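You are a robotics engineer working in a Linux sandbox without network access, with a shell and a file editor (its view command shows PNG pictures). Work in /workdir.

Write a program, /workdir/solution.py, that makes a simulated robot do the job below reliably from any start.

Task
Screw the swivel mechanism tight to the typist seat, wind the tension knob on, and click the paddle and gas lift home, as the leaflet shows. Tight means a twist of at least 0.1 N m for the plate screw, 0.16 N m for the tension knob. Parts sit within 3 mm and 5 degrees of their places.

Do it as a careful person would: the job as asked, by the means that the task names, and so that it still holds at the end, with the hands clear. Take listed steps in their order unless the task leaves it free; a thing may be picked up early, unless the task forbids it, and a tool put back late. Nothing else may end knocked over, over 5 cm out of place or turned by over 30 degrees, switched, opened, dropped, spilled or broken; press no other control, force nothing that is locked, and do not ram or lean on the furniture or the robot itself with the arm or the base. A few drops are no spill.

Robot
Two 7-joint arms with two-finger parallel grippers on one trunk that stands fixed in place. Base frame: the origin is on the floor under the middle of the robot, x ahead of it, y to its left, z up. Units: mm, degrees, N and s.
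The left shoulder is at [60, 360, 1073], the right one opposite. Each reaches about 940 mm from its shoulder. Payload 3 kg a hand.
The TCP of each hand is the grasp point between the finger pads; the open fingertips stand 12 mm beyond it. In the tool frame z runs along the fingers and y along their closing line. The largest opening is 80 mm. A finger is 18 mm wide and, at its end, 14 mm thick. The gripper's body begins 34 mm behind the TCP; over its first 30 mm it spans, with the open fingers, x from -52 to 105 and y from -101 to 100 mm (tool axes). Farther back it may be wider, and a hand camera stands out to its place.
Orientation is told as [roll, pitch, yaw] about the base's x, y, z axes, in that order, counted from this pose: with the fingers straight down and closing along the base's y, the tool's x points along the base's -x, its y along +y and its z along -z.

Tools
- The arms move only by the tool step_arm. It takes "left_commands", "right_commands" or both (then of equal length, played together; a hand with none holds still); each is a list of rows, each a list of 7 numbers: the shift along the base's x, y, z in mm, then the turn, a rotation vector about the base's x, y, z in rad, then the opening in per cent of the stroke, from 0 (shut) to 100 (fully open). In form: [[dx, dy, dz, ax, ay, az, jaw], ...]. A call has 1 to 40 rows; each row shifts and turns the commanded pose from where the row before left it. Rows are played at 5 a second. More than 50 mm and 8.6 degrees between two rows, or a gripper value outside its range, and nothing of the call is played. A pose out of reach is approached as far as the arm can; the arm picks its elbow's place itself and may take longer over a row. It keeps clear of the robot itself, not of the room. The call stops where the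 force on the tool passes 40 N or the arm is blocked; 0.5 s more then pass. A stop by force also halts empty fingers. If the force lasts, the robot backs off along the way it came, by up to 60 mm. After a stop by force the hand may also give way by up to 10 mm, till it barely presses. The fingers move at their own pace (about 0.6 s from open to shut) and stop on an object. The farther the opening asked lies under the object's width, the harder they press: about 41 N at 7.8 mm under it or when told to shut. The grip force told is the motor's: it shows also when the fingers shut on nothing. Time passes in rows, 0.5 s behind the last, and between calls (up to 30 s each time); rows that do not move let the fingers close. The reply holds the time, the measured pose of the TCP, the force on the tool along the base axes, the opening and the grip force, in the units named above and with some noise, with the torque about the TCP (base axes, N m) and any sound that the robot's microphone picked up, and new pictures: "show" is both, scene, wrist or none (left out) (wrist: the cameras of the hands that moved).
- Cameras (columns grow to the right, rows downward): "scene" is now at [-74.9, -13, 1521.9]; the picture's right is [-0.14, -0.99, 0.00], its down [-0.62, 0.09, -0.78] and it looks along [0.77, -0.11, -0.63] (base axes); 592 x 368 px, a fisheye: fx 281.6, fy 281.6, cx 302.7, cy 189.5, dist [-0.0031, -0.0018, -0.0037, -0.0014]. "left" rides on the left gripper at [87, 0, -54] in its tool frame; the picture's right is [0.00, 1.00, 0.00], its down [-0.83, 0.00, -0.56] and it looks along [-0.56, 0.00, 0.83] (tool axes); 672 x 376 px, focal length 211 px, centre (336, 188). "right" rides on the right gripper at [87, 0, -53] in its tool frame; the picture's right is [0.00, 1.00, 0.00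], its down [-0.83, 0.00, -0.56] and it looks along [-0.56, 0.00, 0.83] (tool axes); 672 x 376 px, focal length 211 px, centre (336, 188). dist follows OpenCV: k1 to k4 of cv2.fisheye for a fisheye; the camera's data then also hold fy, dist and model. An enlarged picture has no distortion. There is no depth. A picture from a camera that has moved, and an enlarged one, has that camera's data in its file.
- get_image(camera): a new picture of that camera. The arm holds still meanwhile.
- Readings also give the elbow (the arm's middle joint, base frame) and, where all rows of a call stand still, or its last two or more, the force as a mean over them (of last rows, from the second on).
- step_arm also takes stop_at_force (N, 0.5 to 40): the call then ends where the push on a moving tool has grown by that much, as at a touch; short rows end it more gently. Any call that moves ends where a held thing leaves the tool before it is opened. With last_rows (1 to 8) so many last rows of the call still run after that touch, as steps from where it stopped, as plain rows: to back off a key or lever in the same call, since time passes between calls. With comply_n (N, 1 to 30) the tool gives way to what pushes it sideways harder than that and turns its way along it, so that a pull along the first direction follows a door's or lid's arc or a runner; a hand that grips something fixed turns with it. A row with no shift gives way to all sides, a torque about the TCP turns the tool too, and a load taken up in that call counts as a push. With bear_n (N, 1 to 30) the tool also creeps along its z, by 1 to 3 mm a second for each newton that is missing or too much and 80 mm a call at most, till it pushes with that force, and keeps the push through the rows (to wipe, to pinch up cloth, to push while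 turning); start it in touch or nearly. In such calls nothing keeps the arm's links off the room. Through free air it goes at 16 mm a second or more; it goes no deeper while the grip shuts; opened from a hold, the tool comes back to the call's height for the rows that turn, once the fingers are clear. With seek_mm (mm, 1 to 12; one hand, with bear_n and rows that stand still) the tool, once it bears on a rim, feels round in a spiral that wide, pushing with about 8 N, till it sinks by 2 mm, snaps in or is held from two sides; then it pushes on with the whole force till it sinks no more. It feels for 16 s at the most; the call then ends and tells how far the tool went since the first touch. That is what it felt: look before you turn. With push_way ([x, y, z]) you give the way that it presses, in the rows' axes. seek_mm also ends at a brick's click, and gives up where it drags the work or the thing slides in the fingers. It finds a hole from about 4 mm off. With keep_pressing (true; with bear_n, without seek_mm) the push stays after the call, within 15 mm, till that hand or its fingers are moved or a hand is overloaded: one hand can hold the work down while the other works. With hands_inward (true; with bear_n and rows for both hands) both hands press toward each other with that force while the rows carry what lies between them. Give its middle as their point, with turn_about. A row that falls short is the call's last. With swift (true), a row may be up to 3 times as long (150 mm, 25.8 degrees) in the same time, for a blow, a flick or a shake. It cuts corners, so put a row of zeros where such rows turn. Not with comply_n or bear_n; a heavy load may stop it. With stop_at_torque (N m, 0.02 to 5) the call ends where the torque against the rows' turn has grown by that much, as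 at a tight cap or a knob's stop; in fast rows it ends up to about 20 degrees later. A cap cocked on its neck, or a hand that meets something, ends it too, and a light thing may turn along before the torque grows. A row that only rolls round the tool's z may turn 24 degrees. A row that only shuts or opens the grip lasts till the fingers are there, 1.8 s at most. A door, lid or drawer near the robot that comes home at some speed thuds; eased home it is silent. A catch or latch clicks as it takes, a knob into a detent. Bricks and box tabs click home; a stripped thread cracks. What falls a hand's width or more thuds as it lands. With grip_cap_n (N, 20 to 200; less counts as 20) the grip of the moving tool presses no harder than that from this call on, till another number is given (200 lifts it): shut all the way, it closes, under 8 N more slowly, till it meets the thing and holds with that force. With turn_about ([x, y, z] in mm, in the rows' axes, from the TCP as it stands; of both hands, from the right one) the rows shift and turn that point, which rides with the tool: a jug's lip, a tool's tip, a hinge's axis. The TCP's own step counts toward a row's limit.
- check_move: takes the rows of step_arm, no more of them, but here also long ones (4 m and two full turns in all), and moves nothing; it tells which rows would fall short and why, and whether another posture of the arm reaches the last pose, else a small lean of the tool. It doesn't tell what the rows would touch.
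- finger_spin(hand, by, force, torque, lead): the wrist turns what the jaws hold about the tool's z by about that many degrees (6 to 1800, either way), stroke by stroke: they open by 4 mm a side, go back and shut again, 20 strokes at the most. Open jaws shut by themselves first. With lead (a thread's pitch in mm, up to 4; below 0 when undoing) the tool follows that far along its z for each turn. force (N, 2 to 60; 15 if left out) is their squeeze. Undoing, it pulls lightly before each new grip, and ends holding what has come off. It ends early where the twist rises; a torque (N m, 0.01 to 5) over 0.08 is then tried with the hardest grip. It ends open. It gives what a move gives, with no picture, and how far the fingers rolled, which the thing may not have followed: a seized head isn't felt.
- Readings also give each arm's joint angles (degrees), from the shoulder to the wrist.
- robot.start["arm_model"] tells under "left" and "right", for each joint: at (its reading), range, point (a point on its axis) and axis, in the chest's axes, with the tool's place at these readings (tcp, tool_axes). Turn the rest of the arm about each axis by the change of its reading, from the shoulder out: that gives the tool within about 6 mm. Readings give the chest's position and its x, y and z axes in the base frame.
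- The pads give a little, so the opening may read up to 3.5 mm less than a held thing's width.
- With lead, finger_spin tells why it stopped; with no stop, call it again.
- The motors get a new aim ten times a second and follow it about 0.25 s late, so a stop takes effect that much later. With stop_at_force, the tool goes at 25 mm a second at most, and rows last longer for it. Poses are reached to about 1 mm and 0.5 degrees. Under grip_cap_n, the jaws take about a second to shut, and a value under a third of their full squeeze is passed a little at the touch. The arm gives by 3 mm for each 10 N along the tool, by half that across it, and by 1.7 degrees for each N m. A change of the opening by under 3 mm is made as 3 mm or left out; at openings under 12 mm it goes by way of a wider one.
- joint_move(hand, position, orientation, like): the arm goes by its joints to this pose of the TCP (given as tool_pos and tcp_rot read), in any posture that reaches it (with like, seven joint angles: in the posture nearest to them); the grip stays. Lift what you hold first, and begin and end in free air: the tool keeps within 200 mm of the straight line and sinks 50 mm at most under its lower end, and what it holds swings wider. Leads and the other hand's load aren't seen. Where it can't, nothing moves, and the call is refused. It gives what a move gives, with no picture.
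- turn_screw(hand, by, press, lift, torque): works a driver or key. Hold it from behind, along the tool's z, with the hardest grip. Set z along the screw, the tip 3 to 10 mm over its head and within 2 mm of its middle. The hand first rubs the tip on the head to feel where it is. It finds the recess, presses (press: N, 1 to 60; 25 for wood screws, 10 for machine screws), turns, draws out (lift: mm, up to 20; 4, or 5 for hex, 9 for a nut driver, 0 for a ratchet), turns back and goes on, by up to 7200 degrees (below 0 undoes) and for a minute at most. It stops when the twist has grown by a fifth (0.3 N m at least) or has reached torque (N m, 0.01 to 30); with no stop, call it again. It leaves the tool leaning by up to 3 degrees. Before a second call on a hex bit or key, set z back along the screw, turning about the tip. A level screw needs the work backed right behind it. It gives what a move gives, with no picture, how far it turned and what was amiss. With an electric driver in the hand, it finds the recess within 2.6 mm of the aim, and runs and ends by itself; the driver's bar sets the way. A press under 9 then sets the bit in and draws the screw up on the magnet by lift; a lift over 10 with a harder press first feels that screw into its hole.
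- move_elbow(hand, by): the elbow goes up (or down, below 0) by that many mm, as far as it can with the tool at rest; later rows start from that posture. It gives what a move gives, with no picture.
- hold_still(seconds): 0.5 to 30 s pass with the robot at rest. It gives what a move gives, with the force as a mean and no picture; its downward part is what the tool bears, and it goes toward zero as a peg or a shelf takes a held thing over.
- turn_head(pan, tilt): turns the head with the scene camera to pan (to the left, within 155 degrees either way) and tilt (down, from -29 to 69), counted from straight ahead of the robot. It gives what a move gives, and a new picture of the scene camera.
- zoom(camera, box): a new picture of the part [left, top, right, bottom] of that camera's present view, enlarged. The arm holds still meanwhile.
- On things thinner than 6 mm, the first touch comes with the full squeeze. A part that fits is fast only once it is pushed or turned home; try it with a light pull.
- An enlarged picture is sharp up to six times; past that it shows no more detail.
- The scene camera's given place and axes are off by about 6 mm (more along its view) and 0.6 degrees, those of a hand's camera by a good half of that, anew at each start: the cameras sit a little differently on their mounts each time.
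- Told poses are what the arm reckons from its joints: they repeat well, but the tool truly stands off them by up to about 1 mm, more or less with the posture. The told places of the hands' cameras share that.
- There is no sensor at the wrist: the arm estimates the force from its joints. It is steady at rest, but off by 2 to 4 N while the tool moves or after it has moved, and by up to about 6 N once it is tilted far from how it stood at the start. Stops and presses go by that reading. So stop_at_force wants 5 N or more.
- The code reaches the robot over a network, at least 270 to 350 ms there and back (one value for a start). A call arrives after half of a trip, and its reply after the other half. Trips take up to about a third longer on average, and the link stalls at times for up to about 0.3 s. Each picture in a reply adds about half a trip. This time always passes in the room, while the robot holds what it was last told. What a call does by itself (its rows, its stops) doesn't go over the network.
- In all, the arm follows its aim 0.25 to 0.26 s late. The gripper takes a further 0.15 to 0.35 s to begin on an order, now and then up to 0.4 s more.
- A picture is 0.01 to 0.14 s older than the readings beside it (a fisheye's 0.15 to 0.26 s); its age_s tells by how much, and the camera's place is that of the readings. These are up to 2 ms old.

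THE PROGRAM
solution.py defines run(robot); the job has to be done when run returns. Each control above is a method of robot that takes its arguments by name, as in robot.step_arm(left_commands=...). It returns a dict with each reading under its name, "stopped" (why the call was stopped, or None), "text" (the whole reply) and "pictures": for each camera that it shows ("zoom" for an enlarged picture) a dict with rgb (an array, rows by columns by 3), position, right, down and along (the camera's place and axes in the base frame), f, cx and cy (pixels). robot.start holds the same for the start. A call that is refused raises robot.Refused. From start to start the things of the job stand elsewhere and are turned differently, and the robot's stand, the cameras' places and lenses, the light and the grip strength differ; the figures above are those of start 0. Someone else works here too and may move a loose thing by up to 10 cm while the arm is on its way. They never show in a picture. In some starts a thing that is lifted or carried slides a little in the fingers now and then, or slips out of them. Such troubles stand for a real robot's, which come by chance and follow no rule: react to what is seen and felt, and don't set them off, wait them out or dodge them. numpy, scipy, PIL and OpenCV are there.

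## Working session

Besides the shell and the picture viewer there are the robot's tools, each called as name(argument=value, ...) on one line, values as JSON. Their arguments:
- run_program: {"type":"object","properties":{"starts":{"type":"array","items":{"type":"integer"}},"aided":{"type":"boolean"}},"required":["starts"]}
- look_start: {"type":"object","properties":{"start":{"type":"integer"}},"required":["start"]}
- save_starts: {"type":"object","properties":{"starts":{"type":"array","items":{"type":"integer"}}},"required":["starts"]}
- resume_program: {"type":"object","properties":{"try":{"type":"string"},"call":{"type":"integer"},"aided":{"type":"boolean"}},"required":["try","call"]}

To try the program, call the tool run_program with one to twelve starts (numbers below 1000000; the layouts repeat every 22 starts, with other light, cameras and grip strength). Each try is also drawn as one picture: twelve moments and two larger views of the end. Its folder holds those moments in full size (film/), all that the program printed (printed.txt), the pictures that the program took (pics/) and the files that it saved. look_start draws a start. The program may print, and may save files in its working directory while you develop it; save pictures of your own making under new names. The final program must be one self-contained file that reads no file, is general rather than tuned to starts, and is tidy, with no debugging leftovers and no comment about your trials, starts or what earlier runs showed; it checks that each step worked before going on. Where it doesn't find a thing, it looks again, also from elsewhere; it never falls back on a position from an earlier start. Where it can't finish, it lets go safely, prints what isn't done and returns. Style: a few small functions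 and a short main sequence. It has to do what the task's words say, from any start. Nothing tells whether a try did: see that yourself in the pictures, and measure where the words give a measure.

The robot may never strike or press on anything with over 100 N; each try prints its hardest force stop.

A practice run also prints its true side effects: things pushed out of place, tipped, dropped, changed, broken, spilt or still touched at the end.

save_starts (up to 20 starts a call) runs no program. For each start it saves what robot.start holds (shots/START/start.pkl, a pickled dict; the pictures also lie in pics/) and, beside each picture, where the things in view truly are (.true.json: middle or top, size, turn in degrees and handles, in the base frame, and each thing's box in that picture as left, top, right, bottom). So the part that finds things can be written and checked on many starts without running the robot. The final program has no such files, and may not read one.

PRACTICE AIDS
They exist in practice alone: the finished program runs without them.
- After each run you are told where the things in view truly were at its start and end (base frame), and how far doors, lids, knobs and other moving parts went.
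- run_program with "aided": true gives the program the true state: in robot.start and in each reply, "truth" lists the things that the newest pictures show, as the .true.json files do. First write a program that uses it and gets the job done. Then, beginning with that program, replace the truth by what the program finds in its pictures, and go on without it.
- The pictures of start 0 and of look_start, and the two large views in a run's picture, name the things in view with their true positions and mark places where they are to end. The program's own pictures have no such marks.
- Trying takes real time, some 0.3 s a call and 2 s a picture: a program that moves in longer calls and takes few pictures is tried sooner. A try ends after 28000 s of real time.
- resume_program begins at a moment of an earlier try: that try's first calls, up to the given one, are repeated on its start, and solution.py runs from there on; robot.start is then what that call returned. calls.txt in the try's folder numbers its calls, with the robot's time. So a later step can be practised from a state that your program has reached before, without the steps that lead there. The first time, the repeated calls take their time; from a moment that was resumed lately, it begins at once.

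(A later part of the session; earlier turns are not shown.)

```bash
cd /workdir && cat src/c_view.py src/e_scene.py
```

```text
# ---------------------------------------------------------------- pictures

class View:
    """A picture without distortion, with the place of its camera."""

    def __init__(self, picture, mount=np.eye(4)):
        self.rgb = picture['rgb'].astype(np.float32)
        self.f, self.centre = picture['f'], np.array([picture['cx'], picture['cy']])
        self.told = shift(*picture['position'])
        self.told[:3, :3] = Rotation.from_matrix(np.c_[picture['right'], picture['down'], picture['along']]).as_matrix()
        self.pose = self.told @ mount

    def project(self, points):
        seen = (np.asarray(points, float) - at(self.pose)) @ self.pose[:3, :3]
        return self.centre + self.f * seen[..., :2] / np.maximum(seen[..., 2:], 1)

    def cast(self, points, z):
        """Where the lines of sight through the points meet the level z."""
        rays = np.asarray(points, float) - at(self.pose)
        return at(self.pose) + rays * (z - self.pose[2, 3]) / rays[..., 2:]

    def read(self, pixels, image):
        pixels = (pixels - 0.5).astype(np.float32)
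        return cv2.remap(image, pixels[..., 0], pixels[..., 1], cv2.INTER_LINEAR, borderValue=(np.nan,) * 3)

    def plan(self, image, centre, half, step):
        """The image as seen from straight above on the level of centre, and the place of each of its pixels."""
        xs, ys = (np.arange(-h, h + step / 2, step) for h in np.broadcast_to(half, 2))
        grid = centre + np.stack(np.meshgrid(xs, ys, [0], indexing='ij'), -1)[:, :, 0]
        pixel = length(centre - at(self.pose)) / self.f
        return self.read(self.project(grid), blur(image, 0.4 * step / pixel)), grid

    def light(self):
        return np.log(self.rgb.mean(2) + 8)

    def warmth(self):
        """High on brass and wood, middling on the bench, low on black and grey; shadows change it little."""
        logs = np.log(blur(self.rgb, 0.7) + 8)
        return (logs[..., 0] + logs[..., 1]) / 2 - logs[..., 2]

    def shade(self):
        """High on black and grey things, also where they gleam; low on the bench, also in shadow."""
        return -self.light() - 3 * self.warmth()

    def colours(self):
        """Brightness and two hues, scaled so that their edges count alike."""
        logs = np.log(self.rgb + 12)
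        return logs @ np.array([[1 / 3, 1.5, 2], [1 / 3, 1.5, -2], [1 / 3, -3, 0]], np.float32)

    def red(self):
        hue = self.colours()[..., 2]
        return (hue - np.median(hue) > 1.5).astype(np.uint8)

    def gleam(self):
        return (self.rgb.mean(2) / 255) ** 2

    def gold(self):
        return self.rgb[..., 0] * 1.5 - self.rgb[..., 2]


def blur(image, sigma):
    return cv2.GaussianBlur(image, (0, 0), max(sigma, 0.1))


def contrast(image, inside, outside):
    """At each pixel, the mean under one mask less the mean under another."""
    kernel = (inside / inside.sum() - outside / outside.sum()).astype(np.float32)
    return cv2.filter2D(np.nan_to_num(image, nan=np.nanmedian(image)), -1, kernel)


def round_spots(image, step, inside, outside):
    """The contrast between two bands of radii."""
    size = int(outside[1] / step) + 1
    radius = np.hypot(*np.mgrid[-size:size + 1, -size:size + 1]) * step
    return contrast(image, *((radius >= low) & (radius <= high) for low, high in (inside, outside)))


def match_pattern(spots, grid, pattern, yaws):
    """The level pose at which the weakest spot under the pattern is strongest, and that strength."""
    step, best = grid[1, 0, 0] - grid[0, 0, 0], (None, -np.inf)
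    for yaw in yaws:
        moves = [np.array([[1, 0, -y], [0, 1, -x]]) for x, y, _ in apply(turn('z', yaw), pattern) / step]
        weakest = np.min([cv2.warpAffine(spots, move, spots.shape[::-1]) for move in moves], 0)
        if weakest.max() > best[1]:
            best = level(*grid.reshape(-1, 3)[weakest.argmax()], yaw), weakest.max()
    return best


def fit_circle(view, image, centre, radius, window):
    """The centre of a level disc that is brighter in the image than its surround, or None."""
    centre, spokes, wanted = np.array(centre, float), ring(1, 0, count=48), radius
    for reach in (window, window / 2, window / 3):
        radii = radius + np.arange(-reach, reach, 0.05)
        profiles = view.read(view.project(centre + spokes[:, None] * radii[:, None]), image)
        if np.isnan(profiles).any():
            return None
        fall = -np.gradient(cv2.GaussianBlur(profiles, (0, 0), 5, sigmaY=0.01), axis=1)
        edge, terms = radii[fall.argmax(1)], np.c_[spokes[:, :2], np.ones(len(spokes))]
        fit = least_squares(lambda x: terms @ x - edge, [0, 0, radius], loss='cauchy', f_scale=reach / 6)
        centre[:2], radius = centre[:2] + fit.x[:2], fit.x[2]
    return centre if np.median(abs(fit.fun)) < 0.3 and abs(radius - wanted) < 0.9 else None


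def fit_level(pattern, points):
    """The level pose that lays the pattern on the points."""
    cross = (points - points.mean(0)).T @ (pattern - pattern.mean(0))
    spin = turn('z', bearing([cross[0, 0] + cross[1, 1], cross[1, 0] - cross[0, 1]]))
    return shift(*points.mean(0) - apply(spin, pattern.mean(0))) @ spin


def hull(points):
    return cv2.convexHull(points.astype(np.float32), returnPoints=False)[:, 0]


def silhouette(view, pieces, pose, middle, step, size):
    """The part's mask in a plan around middle."""
    mask = np.zeros((2 * size + 1,) * 2, np.float32)
    for piece in pieces:
        flat = (view.cast(apply(pose, piece), middle[2]) - middle)[:, 1::-1] / step + size
        cv2.fillConvexPoly(mask, np.round(flat[hull(flat)] * 16).astype(np.int32), 1, shift=4)
    return mask


def edge_field(image, sigma):
    """Edge directions as complex numbers of twice their angle, whichever side is the brighter."""
    down, across = np.gradient(blur(image, sigma).reshape(*image.shape[:2], -1), axis=(0, 1))
    return np.nan_to_num(((down + 1j * across) ** 2).sum(2))


def match_shape(view, part, poses, reach):
    """Scores and poses, the best first, that fit the edges in the view; the poses given slide on their level."""
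    points, step = np.vstack(part.pieces), part.grain
    placed = apply(poses[0], points)
    middle = np.array([*at(poses[0])[:2], placed[hull(view.project(placed)), 2].mean()])
    size = int(max(length(view.cast(apply(pose, points), middle[2]) - middle).max() for pose in poses) / step) + 5
    image, grid = view.plan(view.colours(), middle, reach + min(size, 200) * step, step)
    field = edge_field(image, 1.2)
    if size > 200 or not field.any():
        return []
    field /= abs(field) + 4 * np.median(abs(field[field != 0])) + 1e-4
    scores = []
    for pose in poses:
        kernel = edge_field(silhouette(view, part.pieces, pose, middle, step, size), 1.2)
        scores.append(sum(cv2.filter2D(take(field), -1, take(kernel), borderType=cv2.BORDER_CONSTANT)
                          for take in (np.real, np.imag)) / abs(kernel).sum())
    best, which = np.max(scores, 0), np.argmax(scores, 0)
    peaks = (best == cv2.dilate(best, np.ones((15, 15)))) & (abs(grid - middle).max(2) <= reach) & (best > 0.2)
    return sorted(((score, shift(*spot - middle) @ poses[k]) for score, spot, k in
                   zip(best[peaks], grid[peaks], which[peaks])), key=lambda match: -match[0])


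def shape_in(view, part, pose, reach):
    """Where the part is seen, near a pose and on its level; or None."""
    found = match_shape(view, part, [pose], reach)
    return at(found[0][1]) if found and found[0][0] > part.sure else None


def circle(radius, sure=0.5):
    return Part('circle', [ring(radius, 0)], [], 0.07 * radius ** 0.5, sure)


def outline(view, pieces, pose, spacing):
    """Points of the part that lie on its outline in the view, and the outward normals there."""
    flats = [view.project(apply(pose, piece)) for piece in pieces]
    hulls = [flat[hull(flat)].astype(np.float32) for flat in flats]
    points, normals = [], []
    for piece, flat, own in zip(pieces, flats, hulls):
        order = hull(flat)
        order = np.r_[order, order[0]]
        run = np.r_[0, np.cumsum(length(np.diff(flat[order], axis=0)))]
        for s in np.arange(spacing / 2, run[-1], spacing):
            k = np.searchsorted(run, s) - 1
            share, (a, b) = (s - run[k]) / (run[k + 1] - run[k]), order[k:k + 2]
            edge = flat[b] - flat[a]
            normal = np.array([edge[1], -edge[0]]) / length(edge)
            probe = tuple(map(float, flat[a] + share * edge + 1.5 * normal))
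            if all(cv2.pointPolygonTest(other, probe, False) < 0 for other in hulls):
                points.append(piece[a] + share * (piece[b] - piece[a]))
                normals.append(normal)
    return np.array(points), np.array(normals)


def edges_near(view, pieces, pose, window, bright):
    """Outline points of the part, their normals, how far along these the view has an edge, and its weight."""
    scale = view.f / length(at(pose) - at(view.pose))
    points, normals = outline(view, pieces, pose, 4)
    pixels, steps = view.project(apply(pose, points)), np.linspace(-window, window, 41) * scale
    image = blur(view.gleam() if bright else view.colours(), window * scale / 8)
    slope = np.nan_to_num(np.gradient(view.read(pixels[:, None] + normals[:, None] * steps[:, None], image), axis=1))
    fall = -slope if bright else length(slope)
    weights = np.sqrt(np.clip(fall.max(1) / max(np.percentile(fall.max(1), 60), 1e-9), 0, 1)) / scale
    return points, normals, (pixels * normals).sum(1) + steps[fall.argmax(1)], weights


def fit_outline(view, pieces, place, stiffness, windows, bright=False):
    """The pose place(x) that fits the edges in the view best; the stiffness holds each part of x near zero."""
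    x = np.zeros(len(stiffness))
    for window in windows:
        points, normals, found, weights = edges_near(view, pieces, place(x), window, bright)

        def misses(x):
            return np.r_[((view.project(apply(place(x), points)) * normals).sum(1) - found) * weights, x * stiffness]
        x = least_squares(misses, x, loss='cauchy', f_scale=window / 5).x
    return place(x)


def darkest(view, poses):
    """Of some poses of the gas lift, the one at which the outline of its black body is the darkest inside."""
    light = view.light()
    middle = cv2.threshold((40 * light).astype(np.uint8), 0, 1, cv2.THRESH_OTSU)[0] / 40
    light = np.clip(light, middle - 0.5, middle + 0.5)
    rims = blur(light, 5) - light

    def score(pose):
        mask, rod_in_front = np.zeros(light.shape, np.uint8), (at(view.pose) - at(pose)) @ pose[:3, 2] < -40
        for piece in (1, 0)[:1 + rod_in_front]:
            flat = view.project(apply(pose, LIFT.pieces[piece] * [0.97, 0.97, 1])) - 0.5
            cv2.fillConvexPoly(mask, (16 * flat[hull(flat)]).astype(np.int32), piece, shift=4)
        return cv2.mean(rims, mask)[0] * cv2.countNonZero(mask)
    return max(poses, key=score)


# ---------------------------------------------------------------- the workplace, and moving about in it

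def solid(pose, points, rounding=0.0):
    """The box around some points, with its upright edges rounded."""
    half = np.ptp(points, axis=0) / 2
    return inverse(pose @ shift(*points.min(0) + half)), half, min(rounding, *half[:2])


def gap(solids, points):
    """How far each point is from the nearest solid."""
    inward, half, rounding = (np.array(each)[:, None] for each in zip(*solids))
    beyond = abs(np.atleast_2d(points) @ inward[:, 0, :3, :3].transpose(0, 2, 1) + inward[..., :3, 3]) - half
    flat = beyond[..., :2] + rounding[..., None]
    return np.maximum(length(np.maximum(flat, 0)) + np.minimum(flat.max(-1), 0) - rounding, beyond[..., 2]).min(0)


class Thing:
    """A part, where it was last seen or put, whether it is in its place, and whether it is fast there."""

    def __init__(self, part):
        self.part, self.pose, self.fitted, self.fast = part, None, False, False

    def points(self):
        return apply(self.pose, np.vstack(self.part.pieces))

    def solids(self):
        pieces = self.part.pieces + (UPRIGHTS if self.part is MECHANISM else [])
        return [solid(self.pose, piece, 99 * (len(piece) > 30)) for piece in pieces]


class Scene:
    """The two arms and all that is known of the things around them."""

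    def __init__(self, robot):
        readings = dict(robot.start)
        self.robot, self.seat, self.station, self.hold, self.sounds = robot, None, None, None, []
        self.arms = self.left, self.right = [Arm(robot, side, readings, self.sounds) for side in ('left', 'right')]
        self.mechanism, self.knob, self.paddle, self.lift, self.driver = map(
            Thing, (MECHANISM, KNOB, PADDLE, LIFT, DRIVER))
        self.screws = [Thing(SCREW) for _ in HOLES]
        self.tries, self.chance = 0, np.random.default_rng(0)

    def whim(self):
        """A small cost by chance, so that a step that is begun anew tries other grips and other views."""
        return self.chance.uniform(0, 7) * (self.tries > 0)

    def heard(self, *words):
        return any(word in sound for word in words for sound in self.sounds)

    def things(self):
        loads = [arm.load for arm in self.arms]
        return [thing for thing in (self.mechanism, self.knob, self.paddle, self.lift, self.driver, *self.screws)
                if thing.pose is not None and thing not in loads]

    def loose(self):
        """The larger parts that still lie on the bench."""
        return [thing for thing in self.things()
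                if thing.part in (MECHANISM, KNOB, PADDLE, LIFT) and self.inside(at(thing.pose))[0] < 0]

    def solids(self, *but):
        solids = [solid(self.station, points) for name, points in FIXTURES.items() if name not in but]
        solids += [] if 'seat' in but else [solid(self.seat, SEAT, 60)]
        return solids + [each for thing in self.things() if thing not in but for each in thing.solids()]

    def walls(self, thing, point=None):
        """The solids around a thing, or around a point for it, without the one that it rests on."""
        on_seat = self.inside(at(thing.pose) if point is None else point)[0] > 0
        return self.solids(thing, 'bench', *['seat'] * int(on_seat))

    def nearer(self, point):
        return self.left if point[1] > 0 else self.right

    def other(self, arm):
        return self.right if arm is self.left else self.left

    def inside(self, point):
        """How far a point is inside the outline of the seat, and inside that of the bench."""
        return [-gap([solid(pose, np.r_[outline + [0, 0, 2000], outline - [0, 0, 2000]], rounding)], [*point[:2], 0])[0]
                for pose, outline, rounding in ((self.seat, SEAT, 60), (self.station, BENCH, 0))]

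    def move_seat(self, pose):
        """Note a new pose of the seat; what lies on it has gone along."""
        for thing in self.things():
            if self.inside(at(thing.pose))[0] > 0:
                thing.pose = pose @ inverse(self.seat) @ thing.pose
        self.seat = pose

    def squared_seat(self):
        """The seat's pose, turned by quarters so that its x points away from the robot, and its half sizes."""
        quarters = round(yaw_of(self.seat) / 90)
        return self.seat @ turn('z', -90 * quarters), np.roll(SEAT.max(0)[:2], quarters)

    def floor(self, arm, point):
        """The point of the bench, or of the seat's top, under a point."""
        return np.array([*point[:2], arm.bench + SEAT_HEIGHT * (self.inside(point)[0] > 0)])


def room(solids, arm, pose, opening=None):
    """The least gap between the solids and the hand with its load, if it stood at the pose."""
    points = [HAND, fingers(arm.opening if opening is None else opening)]
    points += [apply(arm.held, piece) for piece in arm.load.part.pieces] if arm.load else []
    wrist = arm.wrist(pose)
    hinge = np.cross(pose[:3, 2], wrist - at(pose)) / WRIST_ASIDE
    forearm = [wrist, wrist - 110 * hinge[2] * hinge]
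    return min(gap(solids, apply(pose, np.vstack(points))).min(), gap(solids, forearm).min() - 70)


def backed(pose, distance=45):
    return pose @ shift(z=-distance)


def free(solids, arm, pose, opening=None):
    """Whether the hand can come down behind the pose and go into it along its fingers."""
    poses = chain((backed(pose, distance) for distance in (0, 15, 30, 45)),
                  (arm.drawn_in(shift(z=rise) @ backed(pose)) for rise in (25, 60, 120)))
    return arm.reaches(pose) and all(room(solids, arm, each, opening) > MARGIN for each in poses)


def way(scene, arm, start, goal):
    """Poses that go up, across and down to the goal, no higher than the things in between demand."""
    solids = scene.solids()
    for height in max(start[2, 3], goal[2, 3]) + np.arange(0, 420, 15):
        first, last = (shift(z=height - pose[2, 3]) @ pose for pose in (start, goal))
        across = [arm.drawn_in(pose) for pose in [first] + arm.path(first, last, 25)]
        if all(room(solids, arm, pose) > 15 for pose in across):
            return arm.path(start, across[0]) + across[1:] + arm.path(across[-1], goal)
    raise Trouble(f'no free way for the {arm.side} hand')


def cross(scene, arm, goal):
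    arm.follow(way(scene, arm, arm.aim, goal))


def park(scene, arm):
    """Bring the hand home; an arm whose shoulder has wound itself up takes its plain posture there."""
    try:
        if length(at(arm.aim) - at(arm.home)) > 20:
            cross(scene, arm, arm.home)
    except Trouble:
        if arm.winding < 150:
            raise
    if arm.winding > 70:
        with suppress(scene.robot.Refused):
            arm.use('joint_move', position=at(arm.home).tolist(), orientation=[0, 0, 0], like=PLAIN_POSTURE)


def get_ready(scene, arm):
    """Take the other hand out of the way, and see to it that this arm's shoulder has room to turn."""
    park(scene, scene.other(arm))
    if arm.winding > 125:
        park(scene, arm)


def travel(scene, arm, goal):
    get_ready(scene, arm)
    cross(scene, arm, goal)


def can_visit(scene, arm, *poses):
    """Whether the arm's joints allow it to come behind each pose in turn, and to go into it."""
    get_ready(scene, arm)
    route = [arm.aim]
    for pose in poses:
        route += way(scene, arm, route[-1], backed(pose)) + [pose, backed(pose)]
    return arm.can_follow(route[1:])


def look(scene, arm, point, half, slant=0.0, side=0.0):
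    """A picture of so many mm around a point, from above or at a slant from one side."""
    solids, options, wanted = scene.solids(), [], apply(turn('yz', slant, side), [0, 0, 1])
    for yaw, lean, off, farther in product(range(0, 360, 30), range(-45, 46, 15), (-16, -8, 0), (0, 60, 150)):
        camera = hand_at((0, 0, 0), yaw, lean) @ CAMERA
        back = -(camera @ turn('x', -off))[:3, 2]
        pose = hand_at(point + (130 + 1.3 * half + farther) * back - at(camera), yaw, lean)
        turning = abs(wrap(yaw - yaw_of(arm.aim)))
        cost = 60 * length(back - wanted) + 0.03 * turning + 0.1 * abs(lean) + 0.2 * farther
        options.append((cost + scene.whim(), pose))
    for _, pose in sorted(options, key=lambda option: option[0]):
        if arm.reaches(pose) and all(room(solids, arm, shift(z=rise) @ pose) > 15 for rise in (0, 40, 80, 130)):
            travel(scene, arm, pose)
            return arm.shoot(point, half)
    raise Trouble(f'the {arm.side} hand finds no place to look from')
```

```bash
cd /workdir && cat src/f_find.py
```

```text
# ---------------------------------------------------------------- finding things

def inserts_in(view, seat, window=5.0):
    """The seat's brass inserts that the view shows, by their number."""
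    gold, found = view.gold(), {}
    for k, guess in enumerate(apply(seat, HOLES)):
        image, grid = view.plan(gold, guess, window + 13, 0.5)
        spots = round_spots(image, 0.5, (4.5, 7.5), (9, 12))[26:-26, 26:-26]
        centre = fit_circle(view, gold, grid[26:-26, 26:-26].reshape(-1, 3)[spots.argmax()], 8, 2)
        if centre is not None:
            found[k] = centre
    return found


def seat_in(view, near, half):
    """The seat's pose from the pattern of its inserts, or None."""
    image, grid = view.plan(view.warmth() + view.light() / 3, near, half, 1.5)
    spots = cv2.dilate(round_spots(image, 1.5, (0, 8), (11, 20)), np.ones((3, 3)))
    dark = blur(np.nan_to_num(view.plan(view.shade(), near, half, 1.5)[0], nan=-9), 12)
    pose, strength = match_pattern(spots * (dark > np.percentile(dark, 60)), grid, HOLES, np.arange(0, 360, 1.5))
    return pose if strength > 0.1 else None


def driver_in(view, near, half):
    """Roughly the point of the bench under the red driver, whose top is its highest red in the view; or None."""
    _, labels, stats, _ = cv2.connectedComponentsWithStats(view.red())
    for k in 1 + np.argsort(-stats[1:, cv2.CC_STAT_AREA]):
        left, top, width, height, _ = stats[k]
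        pixel = np.array([np.nonzero(labels[top:top + width // 2] == k)[1].mean(), top + width / 3])
        foot = view.cast(apply(view.pose, np.r_[(pixel - view.centre) / view.f, 1]), near[2] + 226) - [0, 0, 226]
        if height > 1.5 * width and (abs(foot - near)[:2] < half).all():
            return foot
    return None


def cross_in(view, z):
    """The middle of the white cross on the driver's red top, or None."""
    _, labels, stats, middles = cv2.connectedComponentsWithStats(1 - view.red(), connectivity=4)
    light, areas = view.light(), stats[:, cv2.CC_STAT_AREA] * ((view.pose[2, 3] - z) / view.f) ** 2
    for k in np.nonzero((areas > 15) & (areas < 150))[0]:
        if light[labels == k].mean() > np.median(light[labels == 0]) + 0.3:
            return view.cast(apply(view.pose, np.r_[(middles[k] + 0.5 - view.centre) / view.f, 1]), z)
    return None


def overview(scene):
    """Find the seat and the driver's station with the head camera."""
    for pan, tilt in ((0, 42), (-12, 38), (12, 46), (-25, 42)):
        scene.robot.turn_head(pan=pan, tilt=tilt)
        view = View(scene.robot.zoom(camera='scene', box=[170, 70, 440, 290])['pictures']['zoom'])
        scene.seat = seat_in(view, np.array([740, 0, BENCH_HEIGHT + SEAT_HEIGHT]), (260, 400))
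        foot = None if scene.seat is None else driver_in(view, at(scene.seat) - [0, 270, SEAT_HEIGHT], (250, 220))
        if foot is not None:
            scene.station = shift(*foot + [22, 0, 0])
            scene.driver.pose = scene.station @ DRIVER.rests[0]
            return
    raise Trouble('the seat and the driver were not found')


def fit_mount(arm, sights, seat, top=None):
    """Set the camera's error on its mount from sights of the inserts; gives the seat's pose."""
    def misses(x):
        holes, terms = apply(seat @ level(*x[6:]), HOLES), [[0.1 * x[2] if top is None else 3 * (seat[2, 3] + x[8] - top)]]
        for view, k, pixel in sights:
            view.pose = view.told @ nudge(x[:6])
            terms.append((view.project(holes[k]) - pixel) * length(holes[k] - at(view.pose)) / view.f)
        return np.concatenate(terms)
    fit = least_squares(misses, np.zeros(10), loss='cauchy', f_scale=0.5)
    if np.median(abs(fit.fun)) > 0.4:
        raise Trouble('the views of the inserts do not agree')
    arm.mount = nudge(fit.x[:6])
    return seat @ level(*fit.x[6:])


def calibrate(scene, arm):
    """Learn how the hand's camera sits and how high the bench is, by looking at the seat and touching it."""
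    outward, sights = arm.outward(at(scene.seat)), []
    for distance, spin in ((230, 0), (200, -130), (200, 130), (130, 130), (130, 0), (130, -130)):
        aimed = hand_at(at(scene.seat), outward + 180, 25) @ turn('z', 180 - 135 * arm.sign + spin)
        travel(scene, arm, arm.drawn_in(aimed @ shift(z=-distance)))
        view = arm.shoot(at(scene.seat), 120 if sights else 200)
        scene.seat = scene.seat if sights else seat_in(view, at(scene.seat), 220)
        if scene.seat is None:
            raise Trouble('the seat was lost')
        sights += [(view, k, view.project(centre)) for k, centre in inserts_in(view, scene.seat, 14).items()]
    if len(sights) < 14:
        raise Trouble('too few of the inserts were seen')
    scene.seat = fit_mount(arm, sights, scene.seat)
    touch = hand_at(at(scene.seat) + [0, 0, FINGERTIP], outward + 180) @ shift(100)
    arm.opening = 20
    travel(scene, arm, shift(z=12) @ touch)
    if not arm.feel(shift(z=-25) @ touch):
        raise Trouble('the seat was not felt')
    top = arm.pose[2, 3] - FINGERTIP
    arm.move(shift(z=20) @ touch)
    scene.seat, arm.bench = fit_mount(arm, sights, scene.seat, top), top - SEAT_HEIGHT


def find_driver(scene):
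    arm = scene.right
    for slant, side in ((0, 0), (20, 180), (20, 90)):
        top = cross_in(look(scene, arm, at(scene.driver.pose), 70, slant, side), arm.bench + DRIVER.rests[0][2, 3])
        if top is not None:
            scene.driver.pose = shift(*top)
            return
    raise Trouble('the driver was not found')


def extent(part):
    return length(np.vstack(part.pieces)).max()


def cloud(part):
    """Points on and inside a part."""
    return np.vstack([piece.mean(0) + share * (piece[::3] - piece.mean(0))
                      for piece in part.pieces for share in (1, 0.6, 0.2)])


def faint(scene, thing, point):
    return thing.part.faint[int(scene.inside(point)[0] > 0)]


def spins(part, pose, span):
    """The pose, turned on its level by up to so much either way, unless that makes no difference to its outline."""
    if part in (KNOB, LIFT, SCREW) and abs(pose[2, 2]) > 0.99:
        return [pose]
    return [spun(pose, yaw) for yaw in range(-span, span + 1, 6)]


def refined(view, part, pose):
    """The pose of a resting part, shifted and turned on its level till its outline fits the view."""
    def place(x):
        return shift(*x[:2]) @ spun(pose, x[2])
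    turns, windows = len(spins(part, pose, 6)) > 1, np.multiply((4, 2, 1), part.grain)
    if part is LIFT and turns:
        pose, windows = darkest(view, map(place, product(*[range(-12, 13, 2)] * 2, range(-20, 21, 2)))), (3, 2)
    return fit_outline(view, part.pieces, place, [0.02, 0.02, 0.02 if turns else 9], windows)


def possible(scene, view, thing, pose):
    """Whether the thing could be seen at the pose: it is not hidden there, nor is the place taken."""
    taken = [at(other.pose) for other in scene.things() if other.part is thing.part and other is not thing]
    clear = list(np.linspace(at(pose) + 4 * UP, at(view.pose), 40))
    if thing.part is SCREW and pose[2, 2] < -0.9:
        taken += list(apply(scene.seat, HOLES))
    if thing.part is LIFT:
        clear += list(apply(pose, [-20 * UP, 20 * UP, 50 * UP]) - 13 * UP)
    return gap(scene.solids(thing), clear).min() > 0 and max(scene.inside(at(pose))) > -3 \
        and all(length(at(pose) - point) > 14 for point in taken)


def matches(scene, arm, view, thing, near, reach):
    """Scores and poses, the best first, at which the thing may rest on the level of a point.

    Before it has been handled, only the gas lift may rest in more than one way.
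    """
    part, found, last = thing.part, [], 0 if thing.pose is None else yaw_of(thing.pose)
    for rest in part.rests[:1] if thing.pose is None and part is not LIFT else part.rests:
        poses = spins(part, level(*near, last) @ rest, 87 if part is KNOB else 177)
        found += [(score, pose) for score, pose in match_shape(view, part, poses, reach)[:20]
                  if abs(scene.floor(arm, at(pose))[2] - near[2]) < 9 and possible(scene, view, thing, pose)]
    return sorted(found, key=lambda match: -match[0])


def right_way_up(view, part, pose):
    """The pose, turned over if the view shows the bore of the knob or the slot of the paddle."""
    if part not in (KNOB, PADDLE) or pose[2, 2] < 0.9:
        return pose
    radius, over = (3, KNOB_UPSIDE_DOWN) if part is KNOB else (1, PADDLE_UPSIDE_DOWN)
    image, _ = view.plan(view.light(), apply(pose @ over, [0, 0, 0]), 14, 0.25)
    return pose @ over if round_spots(image, 0.25, (0, radius), (2 * radius + 2, 8.5))[44:-44, 44:-44].min() < -0.5 else pose


def glances(scene, arm, thing, near, angles):
    """Look closely at a point, from the least hidden angles first; gives the best score and pose in each view."""
    part, reach, others = thing.part, 15 + extent(thing.part) / 4, scene.solids(thing)

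    def hidden(angle):
        line = near + np.outer(np.arange(15, 200, 5), apply(turn('yz', *angle), UP))
        return angle[0] / 6 - min(gap(others, line).min(), 9)
    for angle in sorted(angles, key=hidden):
        view = look(scene, arm, near, reach + extent(part), *angle)
        found = matches(scene, arm, view, thing, near, reach)
        yield (found[0][0], right_way_up(view, part, refined(view, part, found[0][1]))) if found else (0, None)


def inspect(scene, arm, thing, point, looks=1):
    """Look whether the thing rests at a point, and note its pose if so.

    A faint match counts where the thing was before, or where a view from the side agrees.
    """
    near, sides = scene.floor(arm, point), range(0, 360, 45)
    middle, least = cloud(thing.part).mean(0), faint(scene, thing, near)

    def witnesses():
        yield thing.pose
        yield next(other if score > least else None for score, other in glances(scene, arm, thing, near, product([33], sides)))
    for score, pose in islice(glances(scene, arm, thing, near, [(0, 0), *product((17, 33), sides)]), looks):
        if score > thing.part.sure or score > least and any(
                other is not None and apart(other, pose, [middle]) < 2 + extent(thing.part) / 15 for other in witnesses()):
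            thing.pose = pose
            return True
    return False


def tiles(scene, arm, near, radius, half, seat_too):
    """Points that cover the bench, and the seat's top if asked, outward from a point."""
    steps = np.arange(-5, 6) * 1.25 * half
    for x, y in sorted(product(steps, steps), key=lambda step: np.hypot(1.3 * step[0], step[1])):
        tile = near + [x, y, 0]
        on_seat, on_bench = scene.inside(tile)
        if np.hypot(x, y) < radius and length(tile - arm.shoulder) < 1050:
            if on_seat < half / 2 and on_bench > -half / 2:
                yield np.array([*tile[:2], arm.bench])
            if on_seat > -half / 2 and seat_too:
                yield np.array([*tile[:2], arm.bench + SEAT_HEIGHT])


def search(scene, arm, things, near, radius, sides=((0, 0), (25, 180), (25, -90))):
    """Look for like things around a point, first from above and then at a slant; tells whether all were found."""
    part, missing = things[0].part, list(things)
    half, seat_too = min(250 * part.grain, 230), things[0].pose is not None
    for (slant, side), tile in product(sides, tiles(scene, arm, near, radius, half, seat_too)):
        view = look(scene, arm, tile, half, slant, side)
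        for score, pose in matches(scene, arm, view, missing[0], tile, 1.3 * half)[:6]:
            if score > faint(scene, missing[0], tile) and possible(scene, view, missing[0], pose) \
                    and inspect(scene, arm, missing[0], at(pose)):
                missing.pop(0)
                if not missing:
                    return True
    return False


def find(scene, arm, thing):
    """Look at the thing where it was; if it is not there, search around, and at last all over the bench."""
    if thing.pose is not None:
        last = at(thing.pose)
        if inspect(scene, arm, thing, last, 2) or search(scene, arm, [thing], last, 300):
            return
    if not any(search(scene, each, [thing], apply(scene.station, [-100, 250 + 280 * each.sign, 0]), 450)
               for each in (arm, scene.other(arm))):
        raise Trouble(f'the {thing.part.name} was not found')


def find_seat(scene, arm):
    """Measure the pose of the seat: by the mechanism once that is on it, before that by its inserts."""
    if scene.mechanism.fitted:
        was = scene.mechanism.pose
        find(scene, arm, scene.mechanism)
        seen, scene.mechanism.pose = scene.mechanism.pose, was
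        return scene.move_seat(seen @ inverse(was) @ scene.seat)
    for slant in (0, 15, 25):
        near = scene.floor(arm, at(scene.seat))
        view = look(scene, arm, near, 110 + 4 * slant, slant, yaw_of(arm.aim) + 120)
        rough = seat_in(view, near, 220)
        found = {} if rough is None else inserts_in(view, rough)
        if len(found) == len(HOLES):
            return scene.move_seat(fit_level(HOLES, np.array(list(found.values()))))
    raise Trouble('the inserts of the seat were not seen')


def survey(scene):
    """Find all that the job needs."""
    for arm in scene.arms:
        arm.move(shift(z=max(arm.home[2, 3] - arm.aim[2, 3], 0)) @ arm.aim, arm.home)
    overview(scene)
    calibrate(scene, scene.left)
    for thing, ahead in ((scene.mechanism, -130), (scene.paddle, 50), (scene.knob, 50)):
        search(scene, scene.left, [thing], apply(scene.station, [ahead, 580, 0]), 450)
    calibrate(scene, scene.right)
    find_driver(scene)
    scene.station = scene.driver.pose @ inverse(DRIVER.rests[0])
    search(scene, scene.right, [scene.lift], apply(scene.station, [-170, -100, 0]), 300)
    search(scene, scene.right, scene.screws, apply(scene.station, [-225, 0, 0]), 450, [(0, 0)])
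    for thing in (scene.mechanism, scene.knob, scene.paddle, scene.lift):
        if thing.pose is None:
            find(scene, scene.left, thing)
```

```bash
cd /workdir && cat src/g_handle.py
```

```text
# ---------------------------------------------------------------- taking things up and putting them down

# pose: the tool in the part's frame; opening: before the fingers shut; widths: the least and most they then read
Grip = namedtuple('Grip', 'pose opening widths cost')
SHARES = (0, 1, 0.5, 0.25, 0.75)
LEANS = (0, 15, -15, 25, -25, 35, -35, 45, -45)


def low_grip(thing, point, floor, depth, yaw, lean):
    """The tool in the thing's frame, with the point so deep along the fingers and their ends just over the floor."""
    hand = hand_at((0, 0, 0), yaw, lean)
    x, y, _ = apply(thing.pose, point) - apply(hand, [depth * np.clip(lean / 35, -0.7, 0.7), 0, depth])
    return inverse(thing.pose) @ shift(x, y, floor + 0.3 - apply(hand, fingers(0))[:, 2].min()) @ hand


def grips_across(lift, places, width):
    """The ways to take the lying gas lift at places along its axis, where it has a width."""
    ways = product(places, (0, 180), (0, 7, -7, 15, -15, 30, -30), range(-16, 17, 8), (0, 4, 8))
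    return [Grip(inverse(lift.pose) @ level(*apply(lift.pose, along * UP), bearing(lift.pose[:3, 2]) + flip)
                 @ turn('XY', 180 + roll, lean) @ shift(z=-rise), width + 14, (width - 5, width + 3),
                 abs(along - 8) / 2 + abs(lean) / 5 + abs(roll) / 4 + rise / 2) for along, flip, lean, roll, rise in ways]


def grips_from_above(thing, floor):
    """The ways to take a resting thing; a screw may have to be taken askew or from the plate, but has to lie."""
    part, yaw = thing.part, yaw_of(thing.pose)
    if part is SCREW and thing.pose[2, 2] < -0.9:
        return []
    if part is SCREW:
        rises = (0, PLATE + MARGIN) if floor > BENCH_HEIGHT + SEAT_HEIGHT / 2 else (0,)
        return [Grip(low_grip(thing, [0, 0, -min(abs(off), 50) / 12], floor + rise, 8.5, yaw + off + flip, lean),
                     22 + abs(off) / 12, (4, 20), abs(off) / 2 + abs(lean) / 8 + 3 * rise)
                for off, flip, lean, rise in product(range(-85, 91, 5), (0, 180), range(-45, 41, 5), rises)]
    if part is KNOB and abs(thing.pose[2, 2]) < 0.9:
        return grips_to_tumble(thing, floor, LEANS)
    if part is KNOB:
        return [Grip(low_grip(thing, [0, 0, 0], floor + rise, depth, side, lean), 58, (36, 44), abs(lean) / 2 + depth)
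                for side, lean, (rise, depth) in product(range(0, 360, 20), LEANS + (-55,), ((3, 0), (12, 8)))]
    if part is PADDLE:
        holds = ((0, 17, 90, 2), (0, 20, 0, 13), (56, 42, 90, 1))
        return [Grip(low_grip(thing, [0, y, 0], floor + rise, 3, yaw + side + flip, lean), width + 16,
                     (width - 4, width + 4), abs(lean) / 3 + rise + y / 5)
                for (y, width, side, rise), flip, lean in product(holds, (0, 180), LEANS)]
    if part is MECHANISM:
        return [Grip(hand_at(SOCKET - [0, 0, 12], side, lean), 66, (33, 40), abs(lean) / 2 - abs(side % 180 - 90) / 6)
                for side, lean in product(range(0, 360, 15), LEANS[:5])]
    if thing.pose[2, 2] > 0.9:
        return [Grip(hand_at((0, 0, 62 + abs(lean) / 10), side, lean), 72, (44, 52), abs(lean) / 2)
                for side, lean in product(range(0, 360, 20), LEANS[:5])]
    if thing.pose[2, 2] < -0.9:
        return [Grip(hand_at((0, 0, 0), side, lean), 72, (46, 52), 0)
                for side, lean in product(range(0, 360, 20), (90, -90))]
    return grips_across(thing, (8, -2, 18), 50)


def grips_to_tumble(thing, floor, leans=(35, -45, -55)):
    """The ways to take a knob or a paddle across its x axis, with the hand leaning far."""
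    width, heights = (40, (8, 13.5, 19)) if thing.part is KNOB else (17, (4, 8))
    return [Grip(inverse(thing.pose) @ hand_at(apply(thing.pose, height * UP), yaw_of(thing.pose) + side, lean),
                 width + 16, (width - 4, width + 4), abs(lean) / 10 + abs(height - 13) / 5)
            for height, side, lean in product(heights, (90, -90), leans)]


def ease(scene, arm, thing, pose, opening):
    """How well the hand can work at a pose: by the room around it and by the ranges of the arm."""
    around = scene.walls(thing, at(pose))
    return -max(15 - room(around, arm, pose, opening), 0) ** 2 / 8 - max(abs(arm.split(pose)[1]) - 60, 0) / 20 \
        - max(arm.overreach(pose) + 30, 0) / 5


def choose(scene, arm, thing, grips, goals, *but):
    """The best grip, and the best goal for it, that leave the hand free at both ends; or None."""
    here, there = scene.solids(*but), scene.solids(thing)
    grips = sorted((grip._replace(cost=grip.cost + scene.whim()) for grip in grips), key=lambda grip: grip.cost)
    grips = islice((grip for grip in grips if free(here, arm, thing.pose @ grip.pose, grip.opening)), 40)
    for grip in sorted(grips, key=lambda grip: grip.cost - ease(scene, arm, thing, thing.pose @ grip.pose, grip.opening)):
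        fits = [(ease(scene, arm, thing, goal @ grip.pose, grip.opening) - cost, goal)
                for goal, cost in goals if free(there, arm, goal @ grip.pose, grip.opening)]
        for _, goal in sorted(fits, key=lambda fit: -fit[0])[:6]:
            if can_visit(scene, arm, thing.pose @ grip.pose, goal @ grip.pose):
                return grip, goal
    return None


def close_on(arm, thing, grip):
    """Come down on the thing from behind the grip, and grip it; for a screw the fingers feel for the floor."""
    hand = shift(z=3 * (thing.part is SCREW)) @ thing.pose @ grip.pose
    if arm.feel(hand, force=12, step=4) and length(at(arm.pose) - at(hand)) > 15 * (thing.part is MECHANISM):
        raise Trouble(f'the fingers met something beside the {thing.part.name}')
    if thing.part is SCREW:
        arm.feel(shift(z=-6) @ hand)
    if not grip.widths[0] < arm.grip(0) < grip.widths[1]:
        raise Trouble(f'the fingers missed the {thing.part.name}')
    arm.load, arm.held = thing, inverse(grip.pose)
    arm.move(shift(z=4) @ arm.aim, step=4)


def take(scene, arm, thing, grip):
    """Look at the thing once more from just behind the grip, or from above if it is hidden there; take it up."""
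    part, was, arm.opening = thing.part, thing.pose, grip.opening
    travel(scene, arm, backed(was @ grip.pose))
    view = arm.shoot(at(was), extent(part) + 10)
    seen = match_shape(view, part, spins(part, was, 6), min(extent(part) / 4, 16))
    if seen and seen[0][0] > 0.77 * faint(scene, thing, at(was)):
        thing.pose = refined(view, part, seen[0][1])
    elif inspect(scene, arm, thing, at(was)) and apart(thing.pose, was, np.vstack(part.pieces)) < 6:
        travel(scene, arm, backed(thing.pose @ grip.pose))
    else:
        raise Trouble(f'the {part.name} is no longer where it was')
    close_on(arm, thing, grip)
    arm.move(backed(arm.aim), step=8)


def let_go(arm, opening):
    """Open the fingers and draw them back."""
    if arm.load:
        arm.load.pose, arm.load = arm.pose @ arm.held, None
    arm.grip(opening)
    arm.move(backed(arm.aim), step=10)


def sight(scene, arm, hand, mark, pose):
    """Come over a pose of the hand and look at a mark under it, if need be past the load; gives where the mark is."""
    for rise, aside in ((40, 0), (40, 45), (40, -45), (70, 0), (25, 0)):
        travel(scene, arm, arm.drawn_in(shift(z=rise) @ hand @ shift(y=aside)))
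        point = shape_in(arm.shoot(at(pose), extent(mark) + 12), mark, pose, 8)
        if point is not None:
            if aside:
                travel(scene, arm, arm.drawn_in(shift(z=rise) @ hand))
            return point
    raise Trouble(f'the place for the {arm.load.part.name} was not seen')


def mate(arm, hand, tip, least, most, widths):
    """Lower the load from the pose at which its tip meets a hole or a pin; if it lands on the rim, it feels around."""
    arm.settle(shift(z=7) @ hand, apply(arm.held, tip))
    arm.feel(shift(z=-most) @ hand)
    for width in widths:
        if hand[2, 3] - arm.pose[2, 3] < least:
            arm.bear(8, seek_mm=width)
            arm.ease()
    if hand[2, 3] - arm.pose[2, 3] < least:
        raise Trouble(f'the {arm.load.part.name} did not go into its place')


def put(scene, arm, goal):
    """Set the load down at a pose and let it go; gives the pose of the hand as it opened."""
    thing, hand = arm.load, goal @ inverse(arm.held)
    travel(scene, arm, shift(z=6) @ backed(hand))
    if not arm.feel(shift(z=8) @ hand, force=8, step=5):
        arm.settle(shift(z=5) @ hand)
        arm.feel(shift(z=0.8) @ hand, force=8, step=2)
    hand = arm.pose
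    let_go(arm, arm.width + 14)
    thing.pose = goal
    return hand


def pick(scene, arm, thing, goals, grips=grips_from_above):
    """Take a resting thing up for one of the goals, each a pose with its cost; gives that goal, or None."""
    choice = choose(scene, arm, thing, grips(thing, scene.floor(arm, at(thing.pose))[2]), goals)
    if choice is None:
        return None
    take(scene, arm, thing, choice[0])
    return choice[1]


def carry(scene, arm, thing, goals):
    """Move a resting thing to one of the goals; tells whether the hand found a way."""
    goal = pick(scene, arm, thing, goals)
    if goal is not None:
        put(scene, arm, goal)
    return goal is not None


def turns_at(pose):
    return [(spun(pose, yaw), 0) for yaw in range(0, 360, 15)]


def resting_places(scene, arm, thing, keep_off=(), rest=None):
    """Poses at which the thing can rest with room around it, each with its cost; the nearest come first."""
    rest = shift(*-at(thing.pose)[:2], -thing.points()[:, 2].min()) @ thing.pose if rest is None else rest
    spare, points = 25 if thing.part is MECHANISM else 10, cloud(thing.part)
    for step in sorted(product(range(-400, 401, 20), repeat=2), key=lambda step: np.hypot(*step)):
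        spot = scene.floor(arm, at(thing.pose)[:2] + step)
        on_seat, on_bench = scene.inside(spot)
        if on_seat > extent(thing.part) + 15 or (on_seat < 0 and on_bench > np.clip(extent(thing.part), 35, 85)):
            solids = scene.walls(thing, spot) + list(keep_off)
            poses = (level(*spot, yaw) @ rest for yaw in range(0, 360, 15 if thing.part is LIFT else 45))
            yield from ((pose, np.hypot(*step) / 20) for pose in poses if gap(solids, apply(pose, points)).min() > spare)


def takeable(scene, arm, thing, *but):
    """Whether some grip on a resting thing is free, if some of the things around it were away."""
    solids = scene.solids(*but)
    return any(free(solids, arm, thing.pose @ grip.pose, grip.opening)
               for grip in grips_from_above(thing, scene.floor(arm, at(thing.pose))[2]))


def ways_to_take(scene, arm, pose):
    """How many of the plainer grips are free on the gas lift, if it lay at a pose."""
    solids = scene.solids(scene.lift)
    return sum(free(solids, arm, pose @ grip.pose, grip.opening) for grip in grips_across(scene.lift, (8, 18), 50)[::7])


def pulls_into_open(scene, arm, thing):
    """The straight pulls that a thing has room for, the best first; the gas lift only slides lengthwise."""
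    points, walls, pulls, edge = thing.points(), scene.walls(thing), ring(35, 0, count=16), 20
    if thing.part is LIFT:
        points = apply(thing.pose, LIFT_SKIN) + 7 * UP
        pulls, edge = np.outer(np.r_[-160:0:20, 20:161:20], thing.pose[:3, 2] * [1, 1, 0]), 35
    least, costs = min(gap(walls, points).min(), 2) - 1, []
    for pull in pulls:
        end = shift(*pull) @ thing.pose
        if max(scene.inside(at(end))) > edge and all(gap(walls, points + share * pull).min() > least for share in SHARES):
            if thing.part is not LIFT:
                costs += [(max(length(at(end) - arm.shoulder) - 800, 0) - min(gap(walls, points + pull).min(), 25), pull)]
            elif ways := ways_to_take(scene, arm, end):
                costs += [(length(pull) / 20 - 3 * min(ways, 5), pull)]
    return [pull for _, pull in sorted(costs, key=lambda each: each[0] + scene.whim())]


def drag(scene, arm, thing):
    """Press shut fingers on a thing that no grip can take where it lies, and draw it nearer and into the open."""
    points, solids = thing.points(), scene.solids(thing)
    top = points[points[:, 2] > points[:, 2].max() - 1.5].mean(0)
    offsets = np.outer((0, -20, 20, -33, 33), thing.pose[:3, 2]) if thing.part is LIFT else \
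        np.r_[[[0, 0, 0]], ring(13 if thing.part is KNOB else 5, 0, count=8)]
    for pull, lean, offset, yaw in product(pulls_into_open(scene, arm, thing)[:4], LEANS, offsets, range(0, 360, 15)):
        ends = apply(hand_at((0, 0, 0), yaw, lean), fingers(0))
        hand = hand_at(top + offset - ends[ends[:, 2] < ends[:, 2].min() + 0.5].mean(0), yaw, lean)
        if all(free(solids, arm, shift(*share * pull) @ hand, 0) for share in SHARES):
            arm.opening = 0
            travel(scene, arm, backed(hand))
            arm.move(arm.drawn_in(shift(z=8) @ hand), step=8)
            if arm.feel(shift(z=-6) @ hand):
                arm.press(8, arm.path(arm.aim, shift(*pull) @ arm.aim, 4))
                thing.pose = shift(*pull) @ thing.pose
            let_go(arm, 0)
            return True
    return False


def drag_by_rod(scene, arm, lift):
    """Draw the lying gas lift, by the end of its rod, to where the fingers get round its middle."""
    walls, end, goals = scene.walls(lift), shift(*apply(lift.pose, LIFT_TIP + 10 * UP)), []
    for move in product(range(-60, 61, 20), range(-60, 61, 20), [0], range(-30, 31, 10)):
        poses = [end @ level(*share * np.array(move)) @ inverse(end) @ lift.pose for share in (0.3, 0.6, 1)]
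        if min(scene.inside(point)[1] for point in apply(poses[-1], [-30 * UP, 50 * UP])) > 20 \
                and all(gap(walls, apply(pose, LIFT_SKIN) + 7 * UP).min() > 1 for pose in poses):
            if ways := ways_to_take(scene, arm, poses[-1]):
                goals.append((poses[-1], length(move) / 20 - min(ways, 20)))
    choice = choose(scene, arm, lift, grips_across(lift, (-75, -95, -104, -111), 27), goals)
    if choice is not None:
        grip, goal = choice
        arm.opening = grip.opening
        travel(scene, arm, backed(lift.pose @ grip.pose))
        close_on(arm, lift, grip)
        arm.move(shift(z=10) @ arm.aim, *(shift(z=rise) @ goal @ grip.pose for rise in (14, 3)), step=3)
        let_go(arm, grip.opening)
    return choice is not None


def draw_out(scene, arm, thing):
    """Tells whether the hand found a way to draw a thing into the open."""
    return drag(scene, arm, thing) or (thing.part is LIFT and drag_by_rod(scene, arm, thing))


def fetch(scene, thing, goals, grips=grips_from_above):
    """Take a thing up for one of the goals; if no hand can, it is first put where one can. Gives arm and goal."""
    for _ in range(5):
        near = scene.nearer(at(thing.pose))
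        find(scene, near, thing)
        for arm in (near, scene.other(near)):
            goal = pick(scene, arm, thing, goals, grips)
            if goal is not None:
                return arm, goal
        plain = sorted(grips(thing, scene.floor(near, at(thing.pose))[2]), key=lambda grip: grip.cost)
        solids = scene.solids(thing)
        useful = [(arm, grip) for arm, grip in product(scene.arms, plain[:20])
                  if any(free(solids, arm, goal @ grip.pose, grip.opening) for goal, _ in goals)]
        handy = ((place, cost) for place, cost in resting_places(scene, near, thing)
                 if cost > 0 and any(free(solids, arm, place @ grip.pose, grip.opening + 10) for arm, grip in useful))
        if not carry(scene, near, thing, list(islice(handy, 0, 240, 3))) and not draw_out(scene, near, thing):
            break
    raise Trouble(f'no hand finds a way to bring the {thing.part.name} to its place')


def turn_up(scene, thing):
    """Set a knob or a paddle the right way up if a fall has left it otherwise; the knob goes a quarter at a time."""
    for _ in range(7):
        near = scene.nearer(at(thing.pose))
        find(scene, near, thing)
        if thing.pose[2, 2] > 0.9:
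            return
        rest = PADDLE_ON_TIP if thing.part is PADDLE else KNOB_ON_SIDE if thing.pose[2, 2] < -0.9 else shift()
        places = list(islice(resting_places(scene, near, thing, rest=rest), 0, 2000, 11))
        put(scene, *fetch(scene, thing, places, grips_to_tumble))
    raise Trouble(f'the {thing.part.name} could not be turned the right way up')


def check_hold(arm):
    """See how the gas lift has turned and slid between the fingers that hold it across."""
    def place(x):
        return arm.pose @ shift(z=x[2]) @ turn('y', x[0]) @ arm.held @ shift(z=x[1])
    view = arm.shoot(at(arm.pose), 400)
    arm.held = inverse(arm.pose) @ darkest(view, map(place, product(range(-36, 37, 2), range(-16, 17, 2), range(-4, 5, 2))))
    arm.held = inverse(arm.pose) @ fit_outline(view, LIFT.pieces, place, [0.02, 0.1, 0.1], (3, 3, 1.5, 1))


def sink_lift(scene, mouth):
    """Stand the gas lift upright with its rod in the hole at a point."""
    arm, goal = fetch(scene, scene.lift, turns_at(shift(*mouth - LIFT_TIP - 30 * UP)))
    travel(scene, arm, shift(z=55) @ goal @ inverse(arm.held))
    if abs(arm.held[2, 2]) < 0.7:
        check_hold(arm)
    hand = shift(z=30) @ goal @ inverse(arm.held)
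    mate(arm, hand, LIFT_TIP, 12, 18, (7, 12))
    arm.bear(10, rows=15)
    arm.ease()
    if hand[2, 3] - arm.pose[2, 3] > 48:
        raise Trouble('the gas lift went down beside its hole')
    let_go(arm, 72)


def set_aside(scene, thing, *keep_off):
    """Move a thing that is in the way to the nearest free place on the bench, or at least to where it can be taken."""
    arm = scene.nearer(at(thing.pose))
    find(scene, arm, thing)
    keep_off += (solid(scene.seat, SEAT * [1, 1, -1] - [0, 0, 9]),)
    if carry(scene, arm, thing, list(islice(resting_places(scene, arm, thing, keep_off), 0, 600, 5))):
        return
    if thing.part is LIFT and takeable(scene, arm, thing):
        sink_lift(scene, apply(scene.station, LIFT_STAND))
    elif draw_out(scene, arm, thing):
        find(scene, arm, thing)
    else:
        raise Trouble(f'no free place for the {thing.part.name}')
```

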